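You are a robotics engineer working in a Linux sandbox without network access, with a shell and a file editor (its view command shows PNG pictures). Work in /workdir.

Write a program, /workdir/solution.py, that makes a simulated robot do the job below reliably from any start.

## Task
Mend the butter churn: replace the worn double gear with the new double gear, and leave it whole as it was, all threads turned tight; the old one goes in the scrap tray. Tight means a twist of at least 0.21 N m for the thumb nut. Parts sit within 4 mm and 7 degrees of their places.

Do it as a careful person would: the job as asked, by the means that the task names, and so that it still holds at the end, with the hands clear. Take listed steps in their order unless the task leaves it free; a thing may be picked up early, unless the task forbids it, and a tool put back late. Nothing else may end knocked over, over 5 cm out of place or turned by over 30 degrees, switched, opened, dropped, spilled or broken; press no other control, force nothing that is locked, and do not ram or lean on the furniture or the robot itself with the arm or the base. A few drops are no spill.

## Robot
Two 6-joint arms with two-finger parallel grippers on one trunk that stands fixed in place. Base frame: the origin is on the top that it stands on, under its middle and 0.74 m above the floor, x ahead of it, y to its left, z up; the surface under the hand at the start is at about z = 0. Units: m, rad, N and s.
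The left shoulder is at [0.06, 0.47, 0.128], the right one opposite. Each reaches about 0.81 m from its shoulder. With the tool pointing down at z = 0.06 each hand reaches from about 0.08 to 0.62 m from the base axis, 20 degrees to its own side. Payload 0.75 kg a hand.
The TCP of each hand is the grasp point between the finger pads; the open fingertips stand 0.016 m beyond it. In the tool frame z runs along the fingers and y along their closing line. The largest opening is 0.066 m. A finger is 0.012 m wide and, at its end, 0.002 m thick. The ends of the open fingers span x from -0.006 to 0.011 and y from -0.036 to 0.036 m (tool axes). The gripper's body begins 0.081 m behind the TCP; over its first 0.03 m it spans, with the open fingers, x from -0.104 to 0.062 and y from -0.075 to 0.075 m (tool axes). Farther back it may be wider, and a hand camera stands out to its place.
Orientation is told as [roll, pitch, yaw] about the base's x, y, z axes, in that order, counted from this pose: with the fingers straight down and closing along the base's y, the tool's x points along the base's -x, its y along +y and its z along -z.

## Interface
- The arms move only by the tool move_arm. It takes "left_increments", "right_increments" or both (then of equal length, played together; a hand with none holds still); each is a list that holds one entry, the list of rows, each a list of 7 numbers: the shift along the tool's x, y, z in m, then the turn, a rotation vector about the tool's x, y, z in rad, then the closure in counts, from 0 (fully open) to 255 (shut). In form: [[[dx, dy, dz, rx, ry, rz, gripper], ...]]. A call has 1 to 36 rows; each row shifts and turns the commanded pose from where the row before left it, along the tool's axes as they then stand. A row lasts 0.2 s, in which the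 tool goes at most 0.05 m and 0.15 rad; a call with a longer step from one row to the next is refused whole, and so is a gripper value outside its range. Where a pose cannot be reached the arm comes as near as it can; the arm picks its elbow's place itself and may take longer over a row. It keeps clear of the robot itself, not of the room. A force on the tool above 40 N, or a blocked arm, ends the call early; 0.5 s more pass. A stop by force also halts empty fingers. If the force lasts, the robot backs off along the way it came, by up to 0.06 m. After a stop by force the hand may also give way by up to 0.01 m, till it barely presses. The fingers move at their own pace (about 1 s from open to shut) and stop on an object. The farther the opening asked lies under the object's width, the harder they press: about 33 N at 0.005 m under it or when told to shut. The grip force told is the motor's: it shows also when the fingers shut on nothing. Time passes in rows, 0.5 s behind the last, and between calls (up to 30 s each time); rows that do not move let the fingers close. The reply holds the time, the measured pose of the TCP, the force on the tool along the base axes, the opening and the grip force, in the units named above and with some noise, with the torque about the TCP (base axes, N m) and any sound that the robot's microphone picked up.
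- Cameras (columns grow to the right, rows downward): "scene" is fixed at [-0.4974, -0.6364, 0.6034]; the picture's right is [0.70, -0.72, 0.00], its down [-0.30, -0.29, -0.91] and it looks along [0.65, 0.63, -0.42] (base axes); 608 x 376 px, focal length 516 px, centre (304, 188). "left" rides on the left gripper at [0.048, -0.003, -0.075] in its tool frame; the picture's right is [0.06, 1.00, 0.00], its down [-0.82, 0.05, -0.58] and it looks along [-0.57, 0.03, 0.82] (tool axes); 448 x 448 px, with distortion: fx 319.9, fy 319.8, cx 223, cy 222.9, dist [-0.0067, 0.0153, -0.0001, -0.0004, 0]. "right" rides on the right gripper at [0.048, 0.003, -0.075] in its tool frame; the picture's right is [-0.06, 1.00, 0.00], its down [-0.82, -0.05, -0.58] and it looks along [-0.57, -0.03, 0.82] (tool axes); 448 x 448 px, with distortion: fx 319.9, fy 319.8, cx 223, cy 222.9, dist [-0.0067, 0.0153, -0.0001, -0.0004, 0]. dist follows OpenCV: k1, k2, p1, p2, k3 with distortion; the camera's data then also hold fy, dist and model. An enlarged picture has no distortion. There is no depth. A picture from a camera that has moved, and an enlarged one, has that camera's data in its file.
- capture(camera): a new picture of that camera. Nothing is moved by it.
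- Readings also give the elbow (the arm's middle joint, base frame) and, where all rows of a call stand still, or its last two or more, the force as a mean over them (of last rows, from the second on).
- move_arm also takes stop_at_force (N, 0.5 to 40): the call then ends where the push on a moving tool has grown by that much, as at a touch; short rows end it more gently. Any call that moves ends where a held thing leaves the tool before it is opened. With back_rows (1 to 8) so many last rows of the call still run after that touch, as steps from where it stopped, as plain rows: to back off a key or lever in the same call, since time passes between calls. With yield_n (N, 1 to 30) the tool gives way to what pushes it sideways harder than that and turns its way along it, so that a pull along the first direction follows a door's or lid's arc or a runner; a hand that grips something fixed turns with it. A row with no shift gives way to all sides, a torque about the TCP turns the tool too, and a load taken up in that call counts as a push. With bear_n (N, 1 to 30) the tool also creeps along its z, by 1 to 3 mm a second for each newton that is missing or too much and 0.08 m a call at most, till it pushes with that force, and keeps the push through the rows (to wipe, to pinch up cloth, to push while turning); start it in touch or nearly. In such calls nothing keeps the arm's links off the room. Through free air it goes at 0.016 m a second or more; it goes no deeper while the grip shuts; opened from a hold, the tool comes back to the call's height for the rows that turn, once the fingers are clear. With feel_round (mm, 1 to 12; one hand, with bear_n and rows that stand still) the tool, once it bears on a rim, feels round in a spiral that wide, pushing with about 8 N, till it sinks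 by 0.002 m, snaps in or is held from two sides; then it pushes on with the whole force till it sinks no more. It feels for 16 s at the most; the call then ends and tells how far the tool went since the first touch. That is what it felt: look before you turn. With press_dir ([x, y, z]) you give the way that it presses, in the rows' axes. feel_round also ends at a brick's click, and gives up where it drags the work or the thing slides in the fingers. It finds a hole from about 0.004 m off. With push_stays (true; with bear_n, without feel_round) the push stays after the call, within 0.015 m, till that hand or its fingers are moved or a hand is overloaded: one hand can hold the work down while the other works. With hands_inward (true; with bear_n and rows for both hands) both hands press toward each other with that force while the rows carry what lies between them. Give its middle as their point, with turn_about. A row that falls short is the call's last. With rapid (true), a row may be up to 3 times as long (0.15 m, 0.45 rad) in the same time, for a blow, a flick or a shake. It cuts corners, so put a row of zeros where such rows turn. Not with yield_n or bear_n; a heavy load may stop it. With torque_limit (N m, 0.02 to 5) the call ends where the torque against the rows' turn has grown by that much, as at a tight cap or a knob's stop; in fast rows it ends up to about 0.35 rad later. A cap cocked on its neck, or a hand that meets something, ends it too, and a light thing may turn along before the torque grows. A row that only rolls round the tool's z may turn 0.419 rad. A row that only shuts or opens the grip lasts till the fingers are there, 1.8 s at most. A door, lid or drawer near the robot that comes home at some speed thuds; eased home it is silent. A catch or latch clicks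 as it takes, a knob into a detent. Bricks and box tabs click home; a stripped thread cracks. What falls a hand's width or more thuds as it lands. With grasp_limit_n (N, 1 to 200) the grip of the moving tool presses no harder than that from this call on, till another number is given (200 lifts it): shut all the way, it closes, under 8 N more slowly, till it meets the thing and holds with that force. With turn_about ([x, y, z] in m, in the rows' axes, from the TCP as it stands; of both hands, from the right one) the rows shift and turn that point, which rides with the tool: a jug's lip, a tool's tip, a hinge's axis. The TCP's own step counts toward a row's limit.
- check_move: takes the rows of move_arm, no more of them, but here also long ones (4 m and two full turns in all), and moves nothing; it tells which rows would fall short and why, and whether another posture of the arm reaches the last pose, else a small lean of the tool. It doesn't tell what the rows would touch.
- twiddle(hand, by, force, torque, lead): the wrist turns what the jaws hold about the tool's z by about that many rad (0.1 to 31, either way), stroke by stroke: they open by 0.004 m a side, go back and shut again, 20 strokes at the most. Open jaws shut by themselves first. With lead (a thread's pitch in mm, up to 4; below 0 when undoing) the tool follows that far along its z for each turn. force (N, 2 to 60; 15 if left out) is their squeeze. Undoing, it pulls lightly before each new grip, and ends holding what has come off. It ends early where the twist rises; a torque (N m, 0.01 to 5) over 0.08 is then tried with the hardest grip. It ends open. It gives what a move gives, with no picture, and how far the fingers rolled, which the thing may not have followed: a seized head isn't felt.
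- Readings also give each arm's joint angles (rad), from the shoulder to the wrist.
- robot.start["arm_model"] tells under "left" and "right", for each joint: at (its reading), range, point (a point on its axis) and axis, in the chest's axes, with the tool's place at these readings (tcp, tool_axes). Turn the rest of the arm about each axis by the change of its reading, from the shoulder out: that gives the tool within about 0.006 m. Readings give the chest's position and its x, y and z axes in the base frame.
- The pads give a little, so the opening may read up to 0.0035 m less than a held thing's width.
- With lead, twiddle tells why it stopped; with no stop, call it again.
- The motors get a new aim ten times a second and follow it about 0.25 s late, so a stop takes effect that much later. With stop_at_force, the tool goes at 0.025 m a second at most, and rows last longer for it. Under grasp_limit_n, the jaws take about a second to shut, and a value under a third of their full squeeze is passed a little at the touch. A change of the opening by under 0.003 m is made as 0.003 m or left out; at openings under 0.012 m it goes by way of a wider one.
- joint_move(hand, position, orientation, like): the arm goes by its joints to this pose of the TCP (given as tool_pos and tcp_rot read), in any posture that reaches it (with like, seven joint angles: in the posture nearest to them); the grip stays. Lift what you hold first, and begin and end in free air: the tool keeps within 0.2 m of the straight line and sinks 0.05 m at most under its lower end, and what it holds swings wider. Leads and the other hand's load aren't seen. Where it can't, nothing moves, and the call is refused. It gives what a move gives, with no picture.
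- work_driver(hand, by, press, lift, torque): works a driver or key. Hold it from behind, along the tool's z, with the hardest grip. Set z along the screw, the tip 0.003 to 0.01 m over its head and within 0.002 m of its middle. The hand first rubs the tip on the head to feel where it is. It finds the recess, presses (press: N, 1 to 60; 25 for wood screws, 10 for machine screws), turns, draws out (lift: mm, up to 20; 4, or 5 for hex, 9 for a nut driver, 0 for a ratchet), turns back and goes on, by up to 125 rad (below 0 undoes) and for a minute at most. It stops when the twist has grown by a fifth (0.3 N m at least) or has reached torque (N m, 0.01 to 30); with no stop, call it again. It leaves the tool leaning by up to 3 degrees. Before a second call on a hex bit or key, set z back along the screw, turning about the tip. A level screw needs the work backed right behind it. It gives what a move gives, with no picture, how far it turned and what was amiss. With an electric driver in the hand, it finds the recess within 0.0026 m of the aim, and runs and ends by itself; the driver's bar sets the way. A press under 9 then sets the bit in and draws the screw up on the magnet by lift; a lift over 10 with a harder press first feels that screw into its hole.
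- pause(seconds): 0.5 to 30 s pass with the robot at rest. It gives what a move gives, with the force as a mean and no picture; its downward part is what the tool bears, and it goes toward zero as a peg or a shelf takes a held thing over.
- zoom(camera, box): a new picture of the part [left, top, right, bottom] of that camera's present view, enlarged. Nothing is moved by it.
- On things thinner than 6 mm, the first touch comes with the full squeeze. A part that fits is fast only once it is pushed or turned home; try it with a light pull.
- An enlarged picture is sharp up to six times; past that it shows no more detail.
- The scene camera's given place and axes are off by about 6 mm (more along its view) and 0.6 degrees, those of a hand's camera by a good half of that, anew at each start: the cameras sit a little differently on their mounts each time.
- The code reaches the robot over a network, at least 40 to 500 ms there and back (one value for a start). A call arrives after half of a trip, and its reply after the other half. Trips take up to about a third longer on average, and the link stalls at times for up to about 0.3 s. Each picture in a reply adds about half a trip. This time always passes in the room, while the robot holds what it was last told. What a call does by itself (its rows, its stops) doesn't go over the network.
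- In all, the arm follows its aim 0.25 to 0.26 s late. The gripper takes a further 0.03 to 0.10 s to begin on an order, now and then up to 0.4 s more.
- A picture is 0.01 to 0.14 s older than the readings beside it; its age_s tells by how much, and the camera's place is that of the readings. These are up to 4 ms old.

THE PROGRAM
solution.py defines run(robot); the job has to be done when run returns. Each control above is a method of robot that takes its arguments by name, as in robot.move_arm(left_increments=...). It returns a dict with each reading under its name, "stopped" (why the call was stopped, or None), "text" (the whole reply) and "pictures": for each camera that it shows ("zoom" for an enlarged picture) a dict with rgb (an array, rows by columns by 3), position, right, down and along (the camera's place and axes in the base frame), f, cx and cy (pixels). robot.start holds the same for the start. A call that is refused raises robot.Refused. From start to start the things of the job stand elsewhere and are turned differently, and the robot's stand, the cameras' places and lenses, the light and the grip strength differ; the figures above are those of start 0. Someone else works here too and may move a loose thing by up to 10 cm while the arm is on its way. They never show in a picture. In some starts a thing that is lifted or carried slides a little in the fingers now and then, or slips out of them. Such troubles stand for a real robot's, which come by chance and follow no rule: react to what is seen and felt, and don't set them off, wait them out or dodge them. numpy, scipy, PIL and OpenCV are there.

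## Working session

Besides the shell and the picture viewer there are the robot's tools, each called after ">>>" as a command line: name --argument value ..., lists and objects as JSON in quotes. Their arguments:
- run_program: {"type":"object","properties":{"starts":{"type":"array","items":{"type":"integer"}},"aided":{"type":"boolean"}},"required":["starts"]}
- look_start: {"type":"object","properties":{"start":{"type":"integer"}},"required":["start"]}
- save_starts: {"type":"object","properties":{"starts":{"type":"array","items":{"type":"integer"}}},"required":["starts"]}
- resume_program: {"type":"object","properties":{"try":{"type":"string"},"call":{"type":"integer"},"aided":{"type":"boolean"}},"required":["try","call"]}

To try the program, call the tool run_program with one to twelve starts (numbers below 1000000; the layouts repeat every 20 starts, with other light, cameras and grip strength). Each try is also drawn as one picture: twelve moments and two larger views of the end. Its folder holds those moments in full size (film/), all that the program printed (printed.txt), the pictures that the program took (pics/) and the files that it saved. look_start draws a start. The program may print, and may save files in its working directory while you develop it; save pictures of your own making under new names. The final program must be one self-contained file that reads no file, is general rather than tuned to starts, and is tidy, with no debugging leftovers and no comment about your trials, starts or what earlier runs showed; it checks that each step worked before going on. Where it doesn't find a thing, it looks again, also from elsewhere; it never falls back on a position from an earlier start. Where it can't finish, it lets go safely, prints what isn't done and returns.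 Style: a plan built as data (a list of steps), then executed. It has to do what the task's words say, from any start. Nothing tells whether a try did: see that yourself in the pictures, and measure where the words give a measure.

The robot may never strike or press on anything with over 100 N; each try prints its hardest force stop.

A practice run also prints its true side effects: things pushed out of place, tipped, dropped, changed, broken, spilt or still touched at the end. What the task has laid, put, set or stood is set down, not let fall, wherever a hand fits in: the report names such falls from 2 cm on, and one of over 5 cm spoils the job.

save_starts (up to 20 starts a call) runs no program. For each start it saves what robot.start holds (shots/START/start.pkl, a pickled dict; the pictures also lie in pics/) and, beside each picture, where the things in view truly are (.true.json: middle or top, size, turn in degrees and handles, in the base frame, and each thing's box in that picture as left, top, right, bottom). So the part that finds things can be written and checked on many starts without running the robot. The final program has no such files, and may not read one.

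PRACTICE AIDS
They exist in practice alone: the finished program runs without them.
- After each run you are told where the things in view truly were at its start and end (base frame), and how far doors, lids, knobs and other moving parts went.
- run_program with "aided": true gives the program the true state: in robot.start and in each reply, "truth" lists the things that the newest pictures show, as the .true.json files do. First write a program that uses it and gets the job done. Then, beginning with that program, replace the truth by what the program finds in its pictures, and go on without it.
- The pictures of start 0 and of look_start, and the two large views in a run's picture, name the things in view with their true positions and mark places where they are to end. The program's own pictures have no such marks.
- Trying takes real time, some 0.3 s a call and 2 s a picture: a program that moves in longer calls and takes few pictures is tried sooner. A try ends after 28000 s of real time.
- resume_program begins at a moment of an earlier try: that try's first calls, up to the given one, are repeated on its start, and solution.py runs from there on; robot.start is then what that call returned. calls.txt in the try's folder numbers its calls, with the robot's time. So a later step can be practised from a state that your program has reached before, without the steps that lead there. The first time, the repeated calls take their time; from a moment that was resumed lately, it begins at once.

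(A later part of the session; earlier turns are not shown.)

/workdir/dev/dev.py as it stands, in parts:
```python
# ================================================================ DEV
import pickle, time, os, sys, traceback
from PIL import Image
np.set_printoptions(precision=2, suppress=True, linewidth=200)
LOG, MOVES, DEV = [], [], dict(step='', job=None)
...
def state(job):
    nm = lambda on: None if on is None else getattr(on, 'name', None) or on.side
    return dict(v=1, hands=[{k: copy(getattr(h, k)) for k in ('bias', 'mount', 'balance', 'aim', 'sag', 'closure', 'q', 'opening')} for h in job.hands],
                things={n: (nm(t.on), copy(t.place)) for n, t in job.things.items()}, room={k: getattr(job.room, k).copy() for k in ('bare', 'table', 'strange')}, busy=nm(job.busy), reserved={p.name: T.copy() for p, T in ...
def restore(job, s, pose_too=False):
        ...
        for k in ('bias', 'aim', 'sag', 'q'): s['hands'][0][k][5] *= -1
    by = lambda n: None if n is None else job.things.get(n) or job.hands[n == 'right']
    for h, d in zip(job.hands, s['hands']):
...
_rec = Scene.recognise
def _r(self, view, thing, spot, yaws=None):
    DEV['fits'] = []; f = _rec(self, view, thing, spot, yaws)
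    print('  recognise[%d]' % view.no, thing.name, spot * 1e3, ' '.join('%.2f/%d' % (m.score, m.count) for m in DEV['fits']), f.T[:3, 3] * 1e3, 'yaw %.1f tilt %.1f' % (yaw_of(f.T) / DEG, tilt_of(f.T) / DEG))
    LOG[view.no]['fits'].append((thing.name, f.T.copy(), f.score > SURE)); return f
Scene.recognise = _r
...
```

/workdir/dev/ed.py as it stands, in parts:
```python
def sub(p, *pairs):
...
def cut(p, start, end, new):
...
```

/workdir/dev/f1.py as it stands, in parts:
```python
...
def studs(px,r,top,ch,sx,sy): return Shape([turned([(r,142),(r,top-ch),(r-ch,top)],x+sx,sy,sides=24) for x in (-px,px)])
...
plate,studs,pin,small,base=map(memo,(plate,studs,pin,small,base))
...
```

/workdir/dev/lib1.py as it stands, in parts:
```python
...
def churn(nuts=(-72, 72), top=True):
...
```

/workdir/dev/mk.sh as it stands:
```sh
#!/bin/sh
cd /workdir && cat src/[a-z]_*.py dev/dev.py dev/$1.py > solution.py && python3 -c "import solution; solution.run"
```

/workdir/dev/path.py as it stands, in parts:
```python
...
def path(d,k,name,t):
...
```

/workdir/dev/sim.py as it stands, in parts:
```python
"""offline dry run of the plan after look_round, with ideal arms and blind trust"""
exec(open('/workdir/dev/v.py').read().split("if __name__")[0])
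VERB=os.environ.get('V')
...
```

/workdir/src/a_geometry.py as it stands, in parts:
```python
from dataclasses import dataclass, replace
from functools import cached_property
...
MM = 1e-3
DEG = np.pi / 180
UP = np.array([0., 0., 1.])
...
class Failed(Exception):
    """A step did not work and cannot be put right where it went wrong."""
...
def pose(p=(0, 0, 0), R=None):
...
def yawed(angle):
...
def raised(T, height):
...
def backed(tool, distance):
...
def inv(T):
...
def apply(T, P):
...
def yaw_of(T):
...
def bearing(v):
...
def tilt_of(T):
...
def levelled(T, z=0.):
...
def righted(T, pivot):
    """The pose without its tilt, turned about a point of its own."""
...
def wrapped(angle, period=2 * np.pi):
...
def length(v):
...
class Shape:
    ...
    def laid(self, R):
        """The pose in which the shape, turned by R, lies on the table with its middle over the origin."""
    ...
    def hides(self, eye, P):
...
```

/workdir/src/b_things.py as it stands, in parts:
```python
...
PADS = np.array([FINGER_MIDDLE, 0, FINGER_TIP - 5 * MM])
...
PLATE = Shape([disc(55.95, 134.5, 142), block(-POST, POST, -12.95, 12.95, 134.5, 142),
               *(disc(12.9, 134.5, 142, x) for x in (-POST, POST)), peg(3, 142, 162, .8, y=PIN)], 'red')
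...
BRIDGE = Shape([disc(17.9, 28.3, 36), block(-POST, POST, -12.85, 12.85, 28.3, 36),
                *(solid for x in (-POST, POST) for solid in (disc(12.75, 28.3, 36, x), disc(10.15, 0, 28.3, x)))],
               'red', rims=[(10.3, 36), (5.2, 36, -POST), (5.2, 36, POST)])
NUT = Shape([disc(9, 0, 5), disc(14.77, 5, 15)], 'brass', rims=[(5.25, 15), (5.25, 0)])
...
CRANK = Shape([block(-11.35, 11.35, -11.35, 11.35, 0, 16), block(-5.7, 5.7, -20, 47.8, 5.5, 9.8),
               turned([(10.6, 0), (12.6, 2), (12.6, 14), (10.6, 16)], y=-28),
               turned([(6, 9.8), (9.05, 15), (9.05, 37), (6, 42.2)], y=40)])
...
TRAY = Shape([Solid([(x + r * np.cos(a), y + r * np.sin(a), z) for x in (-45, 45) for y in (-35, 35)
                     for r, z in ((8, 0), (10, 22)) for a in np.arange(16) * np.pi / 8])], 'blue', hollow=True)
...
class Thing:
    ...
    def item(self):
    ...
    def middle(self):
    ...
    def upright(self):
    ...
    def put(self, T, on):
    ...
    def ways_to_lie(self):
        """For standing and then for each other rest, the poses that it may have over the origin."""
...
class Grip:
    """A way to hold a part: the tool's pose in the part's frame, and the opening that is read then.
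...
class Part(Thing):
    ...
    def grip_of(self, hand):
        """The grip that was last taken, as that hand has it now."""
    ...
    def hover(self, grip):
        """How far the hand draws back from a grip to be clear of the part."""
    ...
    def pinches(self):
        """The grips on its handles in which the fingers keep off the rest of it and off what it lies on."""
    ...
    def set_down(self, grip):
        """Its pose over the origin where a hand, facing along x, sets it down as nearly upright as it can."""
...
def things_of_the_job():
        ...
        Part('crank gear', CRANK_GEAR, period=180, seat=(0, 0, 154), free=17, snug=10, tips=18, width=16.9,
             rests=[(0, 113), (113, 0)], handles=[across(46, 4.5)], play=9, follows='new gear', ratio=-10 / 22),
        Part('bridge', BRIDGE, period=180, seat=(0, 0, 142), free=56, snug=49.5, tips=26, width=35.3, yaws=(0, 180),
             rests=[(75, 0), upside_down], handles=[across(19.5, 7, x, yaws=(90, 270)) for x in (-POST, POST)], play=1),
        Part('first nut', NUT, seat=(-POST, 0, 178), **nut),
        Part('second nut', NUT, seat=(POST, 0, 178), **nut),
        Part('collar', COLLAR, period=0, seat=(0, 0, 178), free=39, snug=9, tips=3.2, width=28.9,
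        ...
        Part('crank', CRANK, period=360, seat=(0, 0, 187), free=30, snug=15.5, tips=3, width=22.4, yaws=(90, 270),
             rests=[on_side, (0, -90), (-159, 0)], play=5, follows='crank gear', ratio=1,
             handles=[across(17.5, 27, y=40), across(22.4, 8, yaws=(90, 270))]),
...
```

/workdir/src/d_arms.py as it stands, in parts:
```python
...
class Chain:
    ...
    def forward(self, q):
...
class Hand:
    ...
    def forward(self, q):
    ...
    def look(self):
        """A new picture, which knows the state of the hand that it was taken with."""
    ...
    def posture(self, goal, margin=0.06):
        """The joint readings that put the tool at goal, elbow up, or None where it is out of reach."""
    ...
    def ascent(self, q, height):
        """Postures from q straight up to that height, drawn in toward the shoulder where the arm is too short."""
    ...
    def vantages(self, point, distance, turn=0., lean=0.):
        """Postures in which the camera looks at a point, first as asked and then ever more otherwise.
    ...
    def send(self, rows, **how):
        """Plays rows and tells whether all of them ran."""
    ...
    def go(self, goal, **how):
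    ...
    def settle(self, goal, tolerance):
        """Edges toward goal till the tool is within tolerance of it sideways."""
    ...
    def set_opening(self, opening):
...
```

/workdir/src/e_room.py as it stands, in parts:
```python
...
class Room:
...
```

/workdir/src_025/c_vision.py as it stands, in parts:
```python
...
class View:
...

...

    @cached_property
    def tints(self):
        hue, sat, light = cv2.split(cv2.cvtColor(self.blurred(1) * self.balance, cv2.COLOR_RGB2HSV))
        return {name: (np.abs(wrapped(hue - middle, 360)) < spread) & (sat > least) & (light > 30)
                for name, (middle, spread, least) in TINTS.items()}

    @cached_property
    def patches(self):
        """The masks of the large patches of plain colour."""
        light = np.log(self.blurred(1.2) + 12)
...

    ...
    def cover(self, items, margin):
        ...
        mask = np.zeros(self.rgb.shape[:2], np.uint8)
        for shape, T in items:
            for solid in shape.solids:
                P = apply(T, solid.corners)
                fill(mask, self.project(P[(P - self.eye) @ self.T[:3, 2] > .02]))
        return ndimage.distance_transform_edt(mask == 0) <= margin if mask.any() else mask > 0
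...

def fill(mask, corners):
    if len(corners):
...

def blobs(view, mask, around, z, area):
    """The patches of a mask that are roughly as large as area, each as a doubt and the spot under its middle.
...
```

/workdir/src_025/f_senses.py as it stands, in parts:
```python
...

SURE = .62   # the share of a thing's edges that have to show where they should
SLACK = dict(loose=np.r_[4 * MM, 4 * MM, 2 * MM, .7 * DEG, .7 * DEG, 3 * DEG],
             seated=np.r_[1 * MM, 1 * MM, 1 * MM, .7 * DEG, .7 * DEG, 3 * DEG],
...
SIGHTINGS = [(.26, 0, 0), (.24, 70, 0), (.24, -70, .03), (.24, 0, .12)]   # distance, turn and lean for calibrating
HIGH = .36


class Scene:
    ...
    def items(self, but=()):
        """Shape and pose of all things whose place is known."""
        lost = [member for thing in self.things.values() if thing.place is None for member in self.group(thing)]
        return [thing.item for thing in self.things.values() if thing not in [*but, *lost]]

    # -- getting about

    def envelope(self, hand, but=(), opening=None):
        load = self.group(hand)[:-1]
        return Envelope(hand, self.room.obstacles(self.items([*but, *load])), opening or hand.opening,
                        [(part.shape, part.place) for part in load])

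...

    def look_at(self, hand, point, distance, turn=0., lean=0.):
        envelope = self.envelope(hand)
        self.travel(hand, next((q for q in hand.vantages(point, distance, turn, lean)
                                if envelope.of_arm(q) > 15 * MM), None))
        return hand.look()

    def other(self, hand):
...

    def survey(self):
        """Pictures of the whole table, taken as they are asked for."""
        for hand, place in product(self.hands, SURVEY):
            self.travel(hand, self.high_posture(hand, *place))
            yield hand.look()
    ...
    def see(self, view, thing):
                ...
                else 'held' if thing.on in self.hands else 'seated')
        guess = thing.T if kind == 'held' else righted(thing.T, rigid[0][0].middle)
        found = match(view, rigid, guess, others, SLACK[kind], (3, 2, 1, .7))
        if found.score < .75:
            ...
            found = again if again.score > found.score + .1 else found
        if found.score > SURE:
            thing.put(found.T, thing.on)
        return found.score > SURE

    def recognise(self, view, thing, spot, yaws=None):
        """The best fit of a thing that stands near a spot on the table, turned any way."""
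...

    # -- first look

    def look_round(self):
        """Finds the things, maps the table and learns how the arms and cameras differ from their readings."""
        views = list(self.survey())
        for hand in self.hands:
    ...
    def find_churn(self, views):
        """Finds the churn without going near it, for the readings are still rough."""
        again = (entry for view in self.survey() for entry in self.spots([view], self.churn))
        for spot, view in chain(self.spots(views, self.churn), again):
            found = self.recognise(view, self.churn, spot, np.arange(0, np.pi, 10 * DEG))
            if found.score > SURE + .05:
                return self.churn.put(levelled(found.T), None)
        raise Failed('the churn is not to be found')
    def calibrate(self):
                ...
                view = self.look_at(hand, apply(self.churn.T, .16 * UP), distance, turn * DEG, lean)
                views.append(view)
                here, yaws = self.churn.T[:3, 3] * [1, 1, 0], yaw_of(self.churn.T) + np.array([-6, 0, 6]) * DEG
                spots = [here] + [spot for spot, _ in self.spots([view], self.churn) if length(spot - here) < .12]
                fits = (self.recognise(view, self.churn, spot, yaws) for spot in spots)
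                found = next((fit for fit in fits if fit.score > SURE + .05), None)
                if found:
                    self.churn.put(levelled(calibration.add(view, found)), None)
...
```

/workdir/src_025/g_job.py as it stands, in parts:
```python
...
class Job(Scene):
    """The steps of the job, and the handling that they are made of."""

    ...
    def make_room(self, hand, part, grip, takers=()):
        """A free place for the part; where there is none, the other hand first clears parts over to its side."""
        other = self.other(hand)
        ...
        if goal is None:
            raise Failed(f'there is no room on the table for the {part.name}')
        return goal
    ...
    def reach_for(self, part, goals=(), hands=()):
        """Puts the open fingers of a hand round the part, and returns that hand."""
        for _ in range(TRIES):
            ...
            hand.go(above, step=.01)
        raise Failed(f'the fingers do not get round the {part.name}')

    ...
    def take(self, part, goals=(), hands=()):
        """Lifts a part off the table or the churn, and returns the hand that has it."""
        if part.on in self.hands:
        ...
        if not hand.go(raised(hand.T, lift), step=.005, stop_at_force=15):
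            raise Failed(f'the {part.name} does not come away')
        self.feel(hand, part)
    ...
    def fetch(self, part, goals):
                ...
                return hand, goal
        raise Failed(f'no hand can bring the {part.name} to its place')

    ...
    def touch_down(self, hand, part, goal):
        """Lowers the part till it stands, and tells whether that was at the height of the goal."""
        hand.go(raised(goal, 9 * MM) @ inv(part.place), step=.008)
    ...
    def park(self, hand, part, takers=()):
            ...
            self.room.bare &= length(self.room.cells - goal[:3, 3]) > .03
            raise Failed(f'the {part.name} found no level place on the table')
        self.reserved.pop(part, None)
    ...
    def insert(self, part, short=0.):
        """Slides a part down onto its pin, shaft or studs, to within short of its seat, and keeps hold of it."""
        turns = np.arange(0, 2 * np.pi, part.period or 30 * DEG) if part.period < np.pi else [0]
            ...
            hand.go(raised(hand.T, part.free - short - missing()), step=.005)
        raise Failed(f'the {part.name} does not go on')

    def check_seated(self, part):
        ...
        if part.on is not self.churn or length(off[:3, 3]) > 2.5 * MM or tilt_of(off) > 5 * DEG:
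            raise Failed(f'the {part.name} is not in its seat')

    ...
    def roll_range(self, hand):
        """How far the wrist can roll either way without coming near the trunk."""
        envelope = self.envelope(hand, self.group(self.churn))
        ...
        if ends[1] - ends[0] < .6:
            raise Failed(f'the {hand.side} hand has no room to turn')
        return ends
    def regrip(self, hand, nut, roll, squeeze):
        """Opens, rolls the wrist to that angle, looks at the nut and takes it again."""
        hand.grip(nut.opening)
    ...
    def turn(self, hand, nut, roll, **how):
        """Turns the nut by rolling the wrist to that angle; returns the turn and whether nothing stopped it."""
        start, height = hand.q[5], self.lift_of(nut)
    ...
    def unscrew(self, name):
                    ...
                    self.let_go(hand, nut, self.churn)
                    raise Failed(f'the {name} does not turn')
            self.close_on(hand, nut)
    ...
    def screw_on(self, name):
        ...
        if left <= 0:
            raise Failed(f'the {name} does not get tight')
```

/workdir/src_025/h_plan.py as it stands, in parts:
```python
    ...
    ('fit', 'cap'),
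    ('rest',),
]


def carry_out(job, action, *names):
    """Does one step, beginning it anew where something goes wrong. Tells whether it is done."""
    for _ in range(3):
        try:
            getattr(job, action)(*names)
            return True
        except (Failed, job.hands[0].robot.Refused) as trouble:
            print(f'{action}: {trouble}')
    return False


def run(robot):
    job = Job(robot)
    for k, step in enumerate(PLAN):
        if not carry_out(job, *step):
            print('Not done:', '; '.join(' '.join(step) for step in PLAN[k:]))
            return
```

```bash
cd /workdir; cat > /tmp/e2.py <<'E'
import sys; sys.path.insert(0,'/workdir/dev')
from ed import sub, cut
sub('src/b_things.py',('(-159, 0)','(160, 0)'))
sub('src/c_vision.py',
('''    @cached_property
    def patches(self):
        """The masks of the large patches of plain colour."""
        light = np.log(self.blurred(1.2) + 12)
        slope = np.hypot(*map(contrast, slopes_of(light)))
        plain = ndimage.binary_closing((slope < .016) & (light.mean(-1) > 4), np.ones((2, 2)))
''','''    @cached_property
    def roughness(self):
        return np.hypot(*map(contrast, slopes_of(np.log(self.blurred(1.2) + 12))))

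    @cached_property
    def patches(self):
        """The masks of the large patches of plain colour."""
        plain = ndimage.binary_closing((self.roughness < .016) & (self.light.mean(-1) > 50), np.ones((2, 2)))
'''))
cut('src/c_vision.py','def blobs(',None,'''def blobs(mask, around):
    """The middle and the size of each patch of a mask, and the share of its surroundings that is in around."""
    labels, _ = ndimage.label(ndimage.binary_fill_holes(ndimage.binary_closing(mask, np.ones((7, 7)))))
    for patch in (labels == k for k in 1 + np.flatnonzero(np.bincount(labels.flat)[1:] > 60)):
        away = ndimage.distance_transform_edt(~np.pad(patch, 8))
        yield np.argwhere(patch).mean(0)[::-1], patch.sum(), np.pad(around, 8)[(away > 4) & (away <= 8)].mean()
''')
s=open('src/f_senses.py').read()
sub('src/f_senses.py',
('''SURE = .62   # the share of a thing's edges that have to show where they should
''','''SEEN, KNOWN = .55, .67   # the share of its edges that has to show of a thing in its place, and of one that is sought
'''),
('''HIGH = .36
''','''LEDGES = (178 * MM, 142 * MM, 22 * MM)   # the heights of the churn's faces on which a part can come to lie
HIGH = .36
'''),
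('''        lost = [member for thing in self.things.values() if thing.place is None for member in self.group(thing)]
        return [thing.item for thing in self.things.values() if thing not in [*but, *lost]]
''','''        unknown = [member for thing in self.things.values() if thing.place is None for member in self.group(thing)]
        return [thing.item for thing in self.things.values() if thing not in [*but, *unknown]]

    def on_ledge(self, spot, but):
        return any(member.shape.distance(apply(inv(member.T), spot - MM * UP)) < 0
                   for member in self.group(self.churn) if member is not but)

    def below(self, part):
        """The spot on the churn or on the table that is under a part."""
        spots = [np.r_[part.middle[:2], z] for z in (*LEDGES, 0) if z < part.middle[2] or not z]
        return next(spot for spot in spots if not spot[2] or self.on_ledge(spot, part))

    def over_seat(self, part, T):
        """Tells whether a part in that pose is on its pin, its shaft or its studs."""
        off = inv(self.churn.T @ part.seat) @ T
        return length(off[:2, 3]) < 5 * MM and -6 * MM < off[2, 3] < part.free and tilt_of(off) < 10 * DEG
'''),
('''    def envelope(self, hand, but=(), opening=None):
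        load = self.group(hand)[:-1]
        return Envelope(hand, self.room.obstacles(self.items([*but, *load])), opening or hand.opening,
''','''    def envelope(self, hand, but=()):
        load = self.group(hand)[:-1]
        return Envelope(hand, self.room.obstacles(self.items([*but, *load])), hand.opening,
'''),
('''    def look_at(self, hand, point, distance, turn=0., lean=0.):
        envelope = self.envelope(hand)
        self.travel(hand, next((q for q in hand.vantages(point, distance, turn, lean)
                                if envelope.of_arm(q) > 15 * MM), None))
        return hand.look()
''','''    def look_at(self, hand, point, distance, turn=0., lean=0., past=()):
        """A picture of a point, taken past the given items, or None where the hand gets no such picture."""
        envelope = self.envelope(hand)
        for q in hand.vantages(point, distance, turn, lean):
            eye = apply(hand.forward(q), hand.mount[:3, 3])
            if envelope.of_arm(q) > 15 * MM and not hidden(eye, point[None], past).any():
                self.travel(hand, q)
                return hand.look()
        return None
'''),
('''    def survey(self):
        """Pictures of the whole table, taken as they are asked for."""
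        for hand, place in product(self.hands, SURVEY):
''','''    def survey(self, hands):
        """Pictures of the whole table, taken as they are asked for."""
        for hand, place in product(hands, SURVEY):
'''),
('''        guess = thing.T if kind == 'held' else righted(thing.T, rigid[0][0].middle)
''','''        guess = righted(thing.T, rigid[0][0].middle) if thing.upright and kind != 'held' else thing.T
'''),
('''        if found.score > SURE:
            thing.put(found.T, thing.on)
        return found.score > SURE
''','''        if found.score > SEEN:
            thing.put(found.T, thing.on)
        return found.score > SEEN
'''),
)
cut('src/f_senses.py','    def recognise(','    # -- first look','''    def recognise_churn(self, view, spot, yaws):
        """The best fit of the churn near a spot on the table, turned by about one of these yaws or the other way."""
        rigid, others = self.parted(view, self.churn)
        plain = [item for item in rigid if item[0] in (PLATE, BRIDGE, NUT, CRANK)]
        guesses = [pose(spot + z * UP) @ yawed(yaw) for yaw in yaws for z in (-.012, .012)]
        rough = search(view, plain, guesses, others, 40, SLACK['unknown'], tries=4).T
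        fits = [match(view, rigid, rough @ yawed(yaw), others, (4 * MM, 2 * DEG), (3, 2, 1, .7)) for yaw in (0, np.pi)]
        return max(fits, key=lambda fit: fit.score)

    def recognise(self, view, thing, spot):
        """The best fit of a thing that lies near a spot, in whatever way."""
        if thing is self.churn:
            return self.recognise_churn(view, spot, np.arange(0, np.pi, 10 * DEG))
        rigid, others = self.parted(view, thing)
        twins = [other.middle for other in self.things.values()
                 if other is not thing and other.shape.tint == thing.shape.tint == 'brass']
        best = Match(pose())
        for poses in thing.ways_to_lie():
            guesses = [pose(spot + z * UP) @ T for T in poses for z in (-.006, 0, .006)]
            fit = search(view, rigid, guesses, others, 40, (6 * MM, 2 * DEG), tries=5)
            lies_there = abs(apply(fit.T, thing.shape.corners)[:, 2].min() - spot[2]) < 15 * MM
            alone = all(length(apply(fit.T, thing.shape.middle) - twin) > 20 * MM for twin in twins)
            if fit.score > best.score + .02 and fit.count > 20 and lies_there and alone:
                best = fit
        return best

    # -- searching

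    def mark_of(self, thing):
        """The shape by which a thing is picked out from afar."""
        return PLATE if thing is self.churn else thing.shape

    def telltales(self, view, thing):
        """Where a picture shows the thing's tint, or else sharp edges, that nothing known accounts for."""
        tint, known = self.mark_of(thing).tint, self.items(but=self.group(thing))
        if tint and not isinstance(thing, Part):
            return view.tints[tint], ~view.cover(view.fingers, 2)
        if tint:
            alike = [item for item in known if item[0].tint == tint or item[0] is CRANK]
            return view.tints[tint] & ~view.cover(alike, 6), ~view.tints[tint] & ~view.cover(alike + view.fingers, 6)
        accounted = view.cover(known + self.room.body + view.fingers, 7)
        return (view.roughness > .04) & ~accounted, (view.roughness < .025) & ~accounted

    def spots(self, views, thing):
        """Places where pictures show what may be the thing, each with its picture, the likeliest first."""
        shape, loose, found = self.mark_of(thing), isinstance(thing, Part), []
        area, rise = ConvexHull(shape.corners[:, :2]).volume, shape.middle[2]
        for view in views:
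            for pixel, size, ringed in blobs(*self.telltales(view, thing)):
                for z in (*LEDGES, 0) if loose else (0,):
                    spot, right, down = view.at_height(pixel + [[0, 0], [1, 0], [0, 1]], z + rise) - rise * UP
                    if z and self.on_ledge(spot, thing):
                        break
                share = size * length(np.cross(right - spot, down - spot)) / area
                on_table = not loose or self.room.at(self.room.table & ~self.room.strange, spot)
                if .2 < share < 6 and on_table and length(self.nearest(spot)[0].shoulder - spot) < .65:
                    found.append((abs(np.log(share)) + 4 * (1 - ringed) + 3 * length(spot - view.eye), spot, view))
        return [entry[1:] for entry in sorted(found, key=lambda entry: entry[0])]

    def leads(self, thing, views):
        """Spots where a thing may be: as the pictures show, where it last was, round there, and anywhere."""
        yield from (spot for spot, _ in self.spots(views, thing)[:4])
        loose, last, hands, nearby = isinstance(thing, Part), thing.place is not None, self.hands, ()
        if last:
            last = self.below(thing) if loose else thing.middle * [1, 1, 0]
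            seat = apply(self.churn.T, thing.seat[:3, 3]) if loose else last
            if loose and length((seat - last)[:2]) < .06:
                yield seat + 6 * MM * UP
            yield last
            hands = self.nearest(last)
            nearby = (self.look_at(hand, last, .33, turn * DEG) for hand in hands for turn in (0, 100, -100)
                      if length(hand.shoulder - last) < .7)
        for view in filter(None, chain(nearby, self.survey(hands))):
            yield from (spot for spot, _ in self.spots([view], thing)[:2])
        if loose:
            for turn in np.arange(8) * np.pi / 4:
                yield apply(self.churn.T, np.array([82 * np.cos(turn), 58 * np.sin(turn), 22]) * MM)
                yield apply(self.churn.T, np.array([40 * np.cos(turn), 40 * np.sin(turn), 142]) * MM)
            yield from (apply(self.tray.T, [x, 0, 0]) for x in (-.02, .02))

    def look_closely(self, thing, spot, turn):
        """Tells whether a thing is at a spot, and if so notes how it lies."""
        shape = self.mark_of(thing)
        distance = .11 + .7 * length(np.ptp(shape.corners[:, :2], axis=0))
        views = (self.look_at(hand, spot + shape.middle[2] * UP, distance, turn, past=self.items(but=self.group(thing)))
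                 for hand in self.nearest(spot))
        for view in islice(filter(None, views), 1):
            if spot[2] > 0:
                self.see(view, self.churn)
            closer = [other for other, _ in self.spots([view], thing) if length(other - spot) < .05]
            for fit in (self.recognise(view, thing, there) for there in [*closer[:1], spot]):
                if fit.score > KNOWN:
                    thing.put(fit.T, self.churn if isinstance(thing, Part) and self.over_seat(thing, fit.T) else None)
                    return True
        return False

    def find(self, thing, views=()):
        """Follows all leads, each from two sides at most, till the thing is found."""
        thing.missing, tried = True, []
        for spot in self.leads(thing, views):
            visits = sum(length(spot - other) < .02 for other in tried)
            tried.append(spot)
            if visits < 2 and self.look_closely(thing, spot, visits * 80 * DEG):
                thing.missing = False
                return
        raise Failed(f'the {thing.name} is not to be found')

    def check(self, hand, part):
        """Looks at a part and at what it is on, and tells whether both are in place. What isn't is searched for."""
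        view = hand.look()
        for thing in filter(None, (part.on, part)):
            if not self.see(view, thing):
                self.find(thing)
                return False
        return True

''')
sub('src/f_senses.py',
('views = list(self.survey())','views = list(self.survey(self.hands))'),
('for view in self.survey() for','for view in self.survey(self.hands) for'),
('''            found = self.recognise(view, self.churn, spot, np.arange(0, np.pi, 10 * DEG))
            if found.score > SURE + .05:
''','''            found = self.recognise(view, self.churn, spot)
            if found.score > KNOWN:
'''),
('''                views.append(view)
''','''                if view is None:
                    continue
                views.append(view)
'''),
('''                fits = (self.recognise(view, self.churn, spot, yaws) for spot in spots)
                found = next((fit for fit in fits if fit.score > SURE + .05), None)
''','''                fits = (self.recognise_churn(view, spot, yaws) for spot in spots)
                found = next((fit for fit in fits if fit.score > KNOWN), None)
'''))
sub('src/c_vision.py',
('''        for shape, T in items:
            clear[clear] = ~shape.hides(apply(inv(T), self.eye), apply(inv(T), P[clear]))
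        return clear
''','''        clear[clear] = ~hidden(self.eye, P[clear], items)
        return clear
'''),
('''def fill(mask, corners):''','''def hidden(eye, P, items):
    """Which of the points the items hide from an eye."""
    mask = np.zeros(len(P), bool)
    for shape, T in items:
        mask[~mask] = shape.hides(apply(inv(T), eye), apply(inv(T), P[~mask]))
    return mask


def fill(mask, corners):'''))
E
python3 /tmp/e2.py
git mv 2>/dev/null; mv src/h_plan.py src/i_plan.py; mv src/g_job.py src/h_job.py
cat > src/g_choices.py <<'E'

# ---------------------------------------------------------------- choosing hands, grips and places

class Planner(Scene):
    """Chooses how to take a part and where to leave it. Nothing is moved by this."""

    def __init__(self, robot):
        super().__init__(robot)
        self.reserved = {}

    def judge(self, hand, part, places):
        """A function that gives, for a grip on the part, the best of these places: its merit, clearance and pose.

        The merit is the arm's clearance, less a little for stretch and roll.
        """
        seated = self.over_seat(part, places[0])
        obstacles = self.room.obstacles(self.items([part, *(self.group(self.churn) if seated else ())]))
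        stroke = .9 if seated and part.shape is NUT else 0

        def rate(grip, T):
            tool = T @ grip.T
            q, above = map(hand.posture, (tool, backed(tool, max(part.hover(grip), seated * (part.free + 5 * MM)))))
            if q is None or above is None or abs(q[5]) > 2.7 - stroke:
                return -np.inf, -np.inf, T
            postures = [q + [0, 0, 0, 0, 0, roll] for roll in {-stroke, 0, stroke}]
            postures += [] if grip.proper else [above, *hand.ascent(above, TALLEST)]
            clearance = min(map(Envelope(hand, obstacles, grip.opening).of_arm, postures))
            return clearance - .03 * length(tool[:2, 3] - hand.shoulder[:2]) - .001 * abs(q[5]), clearance, T

        return lambda grip: max((rate(grip, T) for T in places), key=lambda rating: rating[0])

    def gets_at(self, hand, part, place, room=6 * MM):
        judge = self.judge(hand, part, [place])
        return any(judge(grip)[1] > room for grip in part.grips)

    def handy(self, part):
        """Tells whether a part is seated, or stands on the table where it can be taken in a proper grip."""
        return part.on is self.churn or (part.upright and part.T[2, 3] < 12 * MM
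                                         and any(self.gets_at(hand, part, part.T, 2 * MM) for hand in self.hands))

    def choose_grip(self, part, goals=(), hands=()):
        """The hand and grip that suit the part's place best and, if any does, one of the goals too.

        For a part that is not handy, it is the grip in which it can be set down most nearly upright.
        """
        if part.on in self.hands:
            return part.on, part.grip_of(part.on)
        options, grips = [], part.grips if self.handy(part) else list(part.pinches())
        for hand in hands or self.hands:
            here, there = self.judge(hand, part, [part.T]), self.judge(hand, part, goals or [part.T])
            for grip in grips:
                merit, clearance, _ = here(grip)
                if grip.proper and merit > -np.inf:
                    options.append((merit + max(there(grip)[0], -1), hand, grip))
                elif clearance > 0:
                    options.append((merit - .04 * tilt_of(part.set_down(grip)) - (clearance < 4 * MM), hand, grip))
        if not options:
            raise Failed(f'the {part.name} is out of reach')
        return max(options, key=lambda option: option[0])[1:]

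    def choose_goal(self, hand, part, grip, goals):
        merit, _, goal = self.judge(hand, part, goals)(grip)
        return goal if grip.fit_for_use and merit > -np.inf else None

    def free_place(self, hand, part, grip, takers=()):
        """A pose on the bare table at which this hand can leave the part and the takers can get at it."""
        items = self.items(but=[part]) + [(other.shape, T) for other, T in self.reserved.items() if other is not part]
        free, cells, lying = self.room.free(items), self.room.cells, part.set_down(grip)
        envelope = Envelope(hand, self.room.obstacles(items), grip.opening, [(part.shape, inv(grip.T))])
        spans = np.array([length(cells - taker.shoulder * [1, 1, 0]) for taker in {hand, *takers}])
        cost = spans.max(0) + .5 * length(cells - self.churn.T[:3, 3])
        turns = np.array([0, 1, -1, 2, -2, 3, -3, 4, -4, 5, -5, 6]) * 30 * DEG

        def fitting(spot, margin):
            for turn in turns + bearing(spot - hand.shoulder):
                goal = pose(spot) @ yawed(turn) @ lying
                if (self.room.at(free, apply(goal, part.shape.dots)).min() > margin
                        and envelope.of_tool(goal @ grip.T) > .7 * margin):
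                    yield goal

        def workable(goal, margin):
            tool = goal @ grip.T
            q, back, up = map(hand.posture, (tool, backed(tool, part.hover(grip)), raised(tool, .08)))
            return (q is not None and back is not None and up is not None and abs(q[5]) < 2.6
                    and all(envelope.of_arm(above) > .7 * margin for above in [back, *hand.ascent(q, HIGH)])
                    and all(self.gets_at(taker, part, goal) for taker in takers))

        for margin in (22 * MM, 12 * MM) if grip.proper else (50 * MM, 22 * MM, 12 * MM):
            usable = (free > margin + 10 * MM) & (spans.min(0) > .195) & (spans.max(0) < .56)
            for spot in cells[usable][np.argsort(cost[usable])]:
                for goal in islice(fitting(spot, margin), 2):
                    if workable(goal, margin):
                        return goal
        return None
E
cat > src/h_job.py <<'E'

# ---------------------------------------------------------------- handling the parts

TRIES = 4
TRAY_FLOOR = 4 * MM
SPARE = ('cap', 'crank', 'collar', 'first nut', 'second nut', 'new gear')   # may be cleared away, in this order
PITCH, THREAD = 1.25 * MM, 7 * MM   # of the nuts, and how far they rise till they are off
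TWISTS = (.3, .3, .27, .24)         # N m, asked for in turn in case the fingers slip
ROLL = 2.85                         # how far the wrist is rolled either way


class Job(Planner):
    """The steps of the job, and the handling that they are made of."""

    # -- taking

    def reach_for(self, part, goals=(), hands=()):
        """Puts the open fingers of a hand round the part, and returns that hand."""
        for _ in range(TRIES):
            hand, grip = self.choose_grip(part, goals, hands)
            part.grip, hover = grip, part.hover(grip)
            hand.set_opening(grip.opening)
            self.travel(hand, hand.posture(backed(part.T @ grip.T, hover)))
            if self.check(hand, part):
                tool = part.T @ grip.T
                hand.go(backed(tool, hover - 8 * MM), step=.01)
                if hand.go(tool, step=.005, stop_at_force=10):
                    hand.settle(tool, 1 * MM)
                    return hand
                hand.go(backed(tool, hover), step=.01)
        raise Failed(f'the fingers do not get round the {part.name}')

    def lift(self, hand, part, height):
        """Shuts the fingers on a part and draws it out by that much."""
        on, start = part.on, hand.T
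        hand.grip(0, grasp_limit_n=200)
        if abs(hand.opening - part.grip.width) < 2.5 * MM:
            part.put(part.T, hand)
            part.place[1, 3] -= apply(part.place @ part.grip.T, PADS)[1]
            hand.hold = hand.opening
            if hand.go(backed(hand.T, height), step=.005, stop_at_force=15):
                return
            hand.go(start, step=.005, stop_at_force=5, touching=True)
        self.let_go(hand, part, on)
        raise Failed(f'the {part.name} does not come away')

    def take(self, part, goals=(), hands=()):
        """Lifts a part off the table or the churn, and returns the hand that has it."""
        if part.on not in self.hands:
            hand = self.reach_for(part, goals, hands)
            clear = 15 * MM if part.grip.proper else part.hover(part.grip)
            self.lift(hand, part, part.free if part.on is self.churn else clear)
        return part.on

    def fetch(self, part, target, goals):
        """Gets a part into a hand that reaches a goal on the target, by way of the table if need be.

        The goals are poses in the target's frame. Returns the hand and its goal.
        """
        for _ in range(2 * TRIES):
            places = [target.T @ goal for goal in goals]
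            hand, grip = self.choose_grip(part, places)
            place = self.choose_goal(hand, part, grip, places)
            if place is None:
                takers = [self.other(hand)] if grip.fit_for_use else []
                self.make_room(hand, part, grip, takers)
                self.park(self.take(part, hands=[hand]), part, takers)
            elif part.on is not hand:
                self.take(part, places)
            else:
                return hand, inv(target.T) @ place
        raise Failed(f'no hand can bring the {part.name} to its place')

    # -- putting down

    def bring(self, hand, part, goal, height):
        """Carries a part to that height over a goal, or as near as the arm gets."""
        q = hand.posture(goal @ inv(part.place))
        self.travel(hand, q if q is None else hand.ascent(q, hand.forward(q)[2, 3] + height)[-1])

    def glance(self, hand, part, target):
        """Looks at the part in the hand and at its target, and tells whether that is in its place."""
        view = hand.look()
        self.see(view, part)
        there = self.see(view, target)
        if there and target is self.churn and part.follows:
            self.see(view, self.things[part.follows])
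        return there

    def offer(self, part, target, goals, height):
        """Brings a part, well held, to that height over one of its goals. Returns the hand and that goal."""
        for _ in range(TRIES):
            hand, goal = self.fetch(part, target, goals)
            self.bring(hand, part, target.T @ goal, height)
            if not self.glance(hand, part, target):
                self.find(target)
            elif part.grip_of(hand).fit_for_use:
                return hand, goal
        raise Failed(f'the {part.name} is not brought to the {target.name}')

    def touch_down(self, hand, part, goal):
        """Lowers the part till it stands, and tells whether that was at the height of the goal."""
        if hand.go(raised(goal, 15 * MM) @ inv(part.place), step=.008):
            for _ in range(2):
                hand.go(raised(goal, -12 * MM) @ inv(part.place), step=.002, stop_at_force=4, touching=True)
                if -9 * MM < part.T[2, 3] - goal[2, 3] < 5 * MM:
                    return True
        hand.go(raised(goal, .04) @ inv(part.place), step=.01)
        return False

    def let_go(self, hand, part, on):
        """Opens the fingers, draws back from the part and makes sure where it has stayed."""
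        grip = part.grip_of(hand)
        part.put(part.T, on)
        hand.grip(grip.opening)
        hand.go(backed(hand.T, part.hover(grip)), step=.01)
        if part.upright:
            self.check(hand, part)
        else:
            self.find(part)

    def make_room(self, hand, part, grip, takers=()):
        """A free place for the part; where there is none, the other hand first clears parts over to its side."""
        other = self.other(hand)
        goal = self.free_place(hand, part, grip, takers)
        for spare in [self.things[name] for name in SPARE]:
            if (goal is None and spare.on is None and spare is not part and part.on is not hand
                    and length((spare.middle - hand.shoulder)[:2]) < .58 and self.gets_at(other, spare, spare.T)):
                self.park(self.take(spare, hands=[other]), spare)
                goal = self.free_place(hand, part, grip, takers)
        if goal is None:
            raise Failed(f'there is no room on the table for the {part.name}')
        return goal

    def park(self, hand, part, takers=()):
        goal = self.make_room(hand, part, part.grip_of(hand), takers)
        self.bring(hand, part, goal, .04)
        self.see(hand.look(), part)
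        if not self.touch_down(hand, part, goal):
            self.room.bare &= length(self.room.cells - goal[:3, 3]) > .03
            raise Failed(f'the {part.name} found no level place on the table')
        self.let_go(hand, part, None)

    # -- fitting

    def seat_of(self, part):
        """The pose in the churn in which a part belongs, turned to mesh with the one that it follows."""
        lead = self.things.get(part.follows)
        return part.seat @ yawed(part.ratio * wrapped(yaw_of(lead.place), lead.period) if lead else 0)

    def insert(self, part, short=0.):
        """Slides a part down onto its pin, shaft or studs, to within short of its seat, and keeps hold of it."""
        seat = self.seat_of(part)
        turns = np.arange(0, 2 * np.pi, part.period or 30 * DEG) if part.period < np.pi else [0]
        hand, goal = self.offer(part, self.churn, [seat @ yawed(turn) for turn in turns], part.free + 5 * MM)
        turn = inv(seat) @ goal

        def tool(height):
            return self.churn.T @ raised(self.seat_of(part), height) @ turn @ inv(part.place)

        def still_high():
            return (inv(self.churn.T @ part.seat) @ part.T)[2, 3]

        hand.go(tool(part.free), step=.005)
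        for _ in range(TRIES):
            hand.go(tool(part.snug + 3.5 * MM), step=.005, stop_at_force=10)
            self.glance(hand, part, self.churn)
            hand.settle(tool(part.snug + 3 * MM), .5 * MM)
            hand.go(tool(part.snug + 1.5 * MM), step=.003)
            for wiggle in range(4):
                hand.go(tool(short - 6 * MM), step=.003, stop_at_force=5, touching=True)
                if still_high() < short + 2.5 * MM:
                    return hand
                if wiggle < 3:
                    hand.wiggle((1.5 + wiggle) * MM, part.play)
            hand.go(raised(hand.T, part.free - still_high()), step=.005)
        raise Failed(f'the {part.name} does not go on')

    def check_seated(self, part):
        off = inv(part.seat) @ part.place
        if part.on is not self.churn or length(off[:3, 3]) > 2.5 * MM or tilt_of(off) > 5 * DEG:
            raise Failed(f'the {part.name} is not in its seat')

    def in_tray(self, part):
        return part.on not in self.hands and TRAY.distance(apply(inv(self.tray.T), part.middle - 10 * MM * UP)) < 0

    # -- threads

    @staticmethod
    def lift_of(nut):
        return nut.place[2, 3] - nut.seat[2, 3]

    def roll_range(self, hand):
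        """How far the wrist can roll either way without coming near the trunk."""
        envelope = self.envelope(hand, self.group(self.churn))
        least = min(10 * MM, envelope.of_tool(hand.T) - 2 * MM)
        ends = []
        for way in (-1, 1):
            roll = hand.q[5]
            while way * roll < ROLL and envelope.of_tool(hand.forward(np.r_[hand.q[:5], roll + way * .15])) > least:
                roll = np.clip(roll + way * .15, -ROLL, ROLL)
            ends.append(roll)
        if ends[1] - ends[0] < .6:
            raise Failed(f'the {hand.side} hand has no room to turn')
        return ends

    def regrip(self, hand, nut, roll, squeeze):
        """Opens, rolls the wrist to that angle, looks at the nut and takes it again."""
        hand.grip(nut.grip.opening)
        hand.send(hand.roll(roll - hand.q[5]))
        view = hand.look()
        if self.see(view, self.churn):
            self.see(view, nut)
        grip = nut.grips[0].T
        hand.settle(nut.T @ yawed(yaw_of(hand.T @ inv(nut.T @ grip))) @ grip, .8 * MM)
        hand.grip(0, grasp_limit_n=squeeze)
        if abs(hand.opening - nut.grip.width) > 3 * MM:
            self.let_go(hand, nut, self.churn)
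            raise Failed(f'the {nut.name} is not between the fingers')

    def turn(self, hand, nut, roll, **how):
        """Turns the nut by rolling the wrist to that angle; returns the turn and whether nothing stopped it."""
        start, height = hand.q[5], self.lift_of(nut)

        def rise(angle):
            return np.clip(height - angle * PITCH / (2 * np.pi), 0, THREAD) - height

        done = hand.send(hand.roll(roll - start, rise(roll - start)), **how)
        nut.place = raised(nut.place, rise(hand.q[5] - start))
        return hand.q[5] - start, done

    # -- the steps

    def reserve_room(self, name):
        part = self.things[name]
        hand, grip = self.choose_grip(part)
        self.reserved[part] = self.make_room(hand, part, grip)

    def lay_aside(self, name):
        part = self.things[name]
        for _ in range(TRIES):
            if part.on is None and self.handy(part):
                self.reserved.pop(part, None)
                return
            self.reserve_room(name)
            self.park(self.take(part), part)
        raise Failed(f'the {name} does not stand free')

    def unscrew(self, name):
        nut = self.things[name]
        if nut.on is self.churn:
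            self.reserve_room(name)
            hand = self.reach_for(nut)
            low, high = self.roll_range(hand)
            left = ((THREAD - self.lift_of(nut)) / PITCH + .6) * 2 * np.pi
            while left > 0:
                self.regrip(hand, nut, high, 200)
                turned, ran_free = self.turn(hand, nut, low)
                left += turned
                if not ran_free and turned > -.5:
                    self.let_go(hand, nut, self.churn)
                    raise Failed(f'the {name} does not turn')
            self.lift(hand, nut, nut.free - THREAD)
        self.lay_aside(name)

    def scrap(self, name):
        part = self.things[name]
        if not self.in_tray(part):
            goals = [pose(TRAY_FLOOR * UP) @ yawed(k * np.pi / 4) for k in range(8)]
            hand, goal = self.offer(part, self.tray, goals, .07)
            if self.touch_down(hand, part, levelled(self.tray.T) @ goal):
                self.let_go(hand, part, self.tray)
        if not self.in_tray(part):
            raise Failed(f'the {name} is not in the tray')

    def fit(self, name):
        part = self.things[name]
        self.let_go(self.insert(part), part, self.churn)
        self.check_seated(part)

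    def screw_on(self, name):
        nut = self.things[name]
        if nut.on is self.churn:
            hand = self.reach_for(nut)
        else:
            hand = self.insert(nut, short=THREAD)
            nut.put(nut.T, self.churn)
            hand.grip(nut.grip.opening)
        low, high = self.roll_range(hand)
        left = (THREAD / PITCH + 4) * 2 * np.pi
        while left > 0:
            self.regrip(hand, nut, low, 12)
            turned, ran_free = self.turn(hand, nut, high, torque_limit=.1)
            left -= max(turned, 1)
            if not ran_free:
                self.regrip(hand, nut, (low + high) / 2, 200)
                if any(hand.twist(torque, PITCH) for torque in TWISTS):
                    break
        self.let_go(hand, nut, self.churn)
        self.check_seated(nut)
        if left <= 0:
            raise Failed(f'the {name} does not get tight')

    # -- when something has gone wrong

    def carried(self):
        return [part for part in self.things.values() if part.on in self.hands]

    def write_off_drops(self):
        for part in self.carried():
            hand = part.on
            if not hand.hold:
                part.put(pose(self.below(part)) @ part.shape.laid(part.T[:3, :3]), None)
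                part.missing = True
                hand.grip(part.grip.opening)

    def take_stock(self):
        """Sets down what the hands carry, and finds whatever has gone astray."""
        self.write_off_drops()
        for part in self.carried():
            self.park(part.on, part)
        for thing in self.things.values():
            if thing.missing:
                self.find(thing)

    def withdraw(self):
        """Lowers what is still carried onto whatever is under it, lets go and takes the hands away."""
        self.write_off_drops()
        for part in self.carried():
            hand = part.on
            self.busy = hand
            hand.go(raised(hand.T, -part.middle[2]), step=.005, stop_at_force=5, touching=True)
            part.put(part.T, None)
            hand.grip(part.grip.opening)
        self.rest()
E
python3 - <<'E'
import sys; sys.path.insert(0,'/workdir/dev')
from ed import sub, cut
cut('src/i_plan.py','def carry_out',None,'''def carry_out(job, action, *names):
    """Does one step, beginning it anew where something goes wrong. Tells whether it is done."""
    for _ in range(ATTEMPTS):
        try:
            job.take_stock()
            getattr(job, action)(*names)
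            return True
        except Failed as trouble:
            print(f'{" ".join([action, *names])}: {trouble}')
    return False


def run(robot):
    job = Job(robot)
    for k, step in enumerate(PLAN):
        if not carry_out(job, *step):
            print('Not done:', '; '.join(' '.join(step) for step in PLAN[k:]))
            for last_resort in (job.take_stock, job.withdraw):
                with suppress(Failed):
                    last_resort()
            return
''')
sub('src/i_plan.py',("    ('rest',),\n]\n","    ('rest',),\n]\nATTEMPTS = 5\n"))
sub('src/a_geometry.py',('from dataclasses import','from contextlib import suppress\nfrom dataclasses import'))
sub('dev/dev.py',
("dict(v=1, hands=[{k: copy(getattr(h, k)) for k in ('bias', 'mount', 'balance', 'aim', 'sag', 'closure', 'q', 'opening')} for h in job.hands],",
 "dict(v=2, hands=[{k: copy(getattr(h, k)) for k in ('bias', 'mount', 'balance', 'aim', 'sag', 'closure', 'q', 'opening', 'hold')} for h in job.hands],\n                extra={n: (t.missing, (t.grip.T, t.grip.width, t.grip.proper) if isinstance(t, Part) else None) for n, t in job.things.items()},"),
("import pickle, time, os, sys, traceback\n","import pickle, time, os, sys, traceback\nfrom copy import copy\n"),
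("    by = lambda n:","""    if s['v'] == 1:
        s['v'] = 2; sh = pose([.6e-3, 0, 0])
        for d in s['hands']: d['mount'] = sh @ d['mount']; d['bias'][6] -= .6e-3
        for n, (on, place) in s['things'].items():
            if on in ('left', 'right'): s['things'][n] = (on, sh @ place)
    for n, (missing, g) in s.get('extra', {}).items():
        job.things[n].missing = missing
        if g: job.things[n].grip = Grip(*g)
    by = lambda n:"""),
("def _r(self, view, thing, spot, yaws=None):\n    DEV['fits'] = []; f = _rec(self, view, thing, spot, yaws)\n",
 "_recc = Scene.recognise_churn\nScene.recognise_churn = lambda self, view, spot, yaws: _r(self, view, self.churn, spot, yaws)\ndef _r(self, view, thing, spot, yaws=None):\n    if thing is self.churn and yaws is None: return _rec(self, view, thing, spot)\n    DEV['fits'] = []; f = _rec(self, view, thing, spot) if yaws is None else _recc(self, view, spot, yaws)\n"),
("f.score > SURE","f.score > KNOWN"),
)
E
sh dev/mk.sh p0; awk 'length>120{print FILENAME": "FNR}' src/*.py
```

```text
(no output)
```

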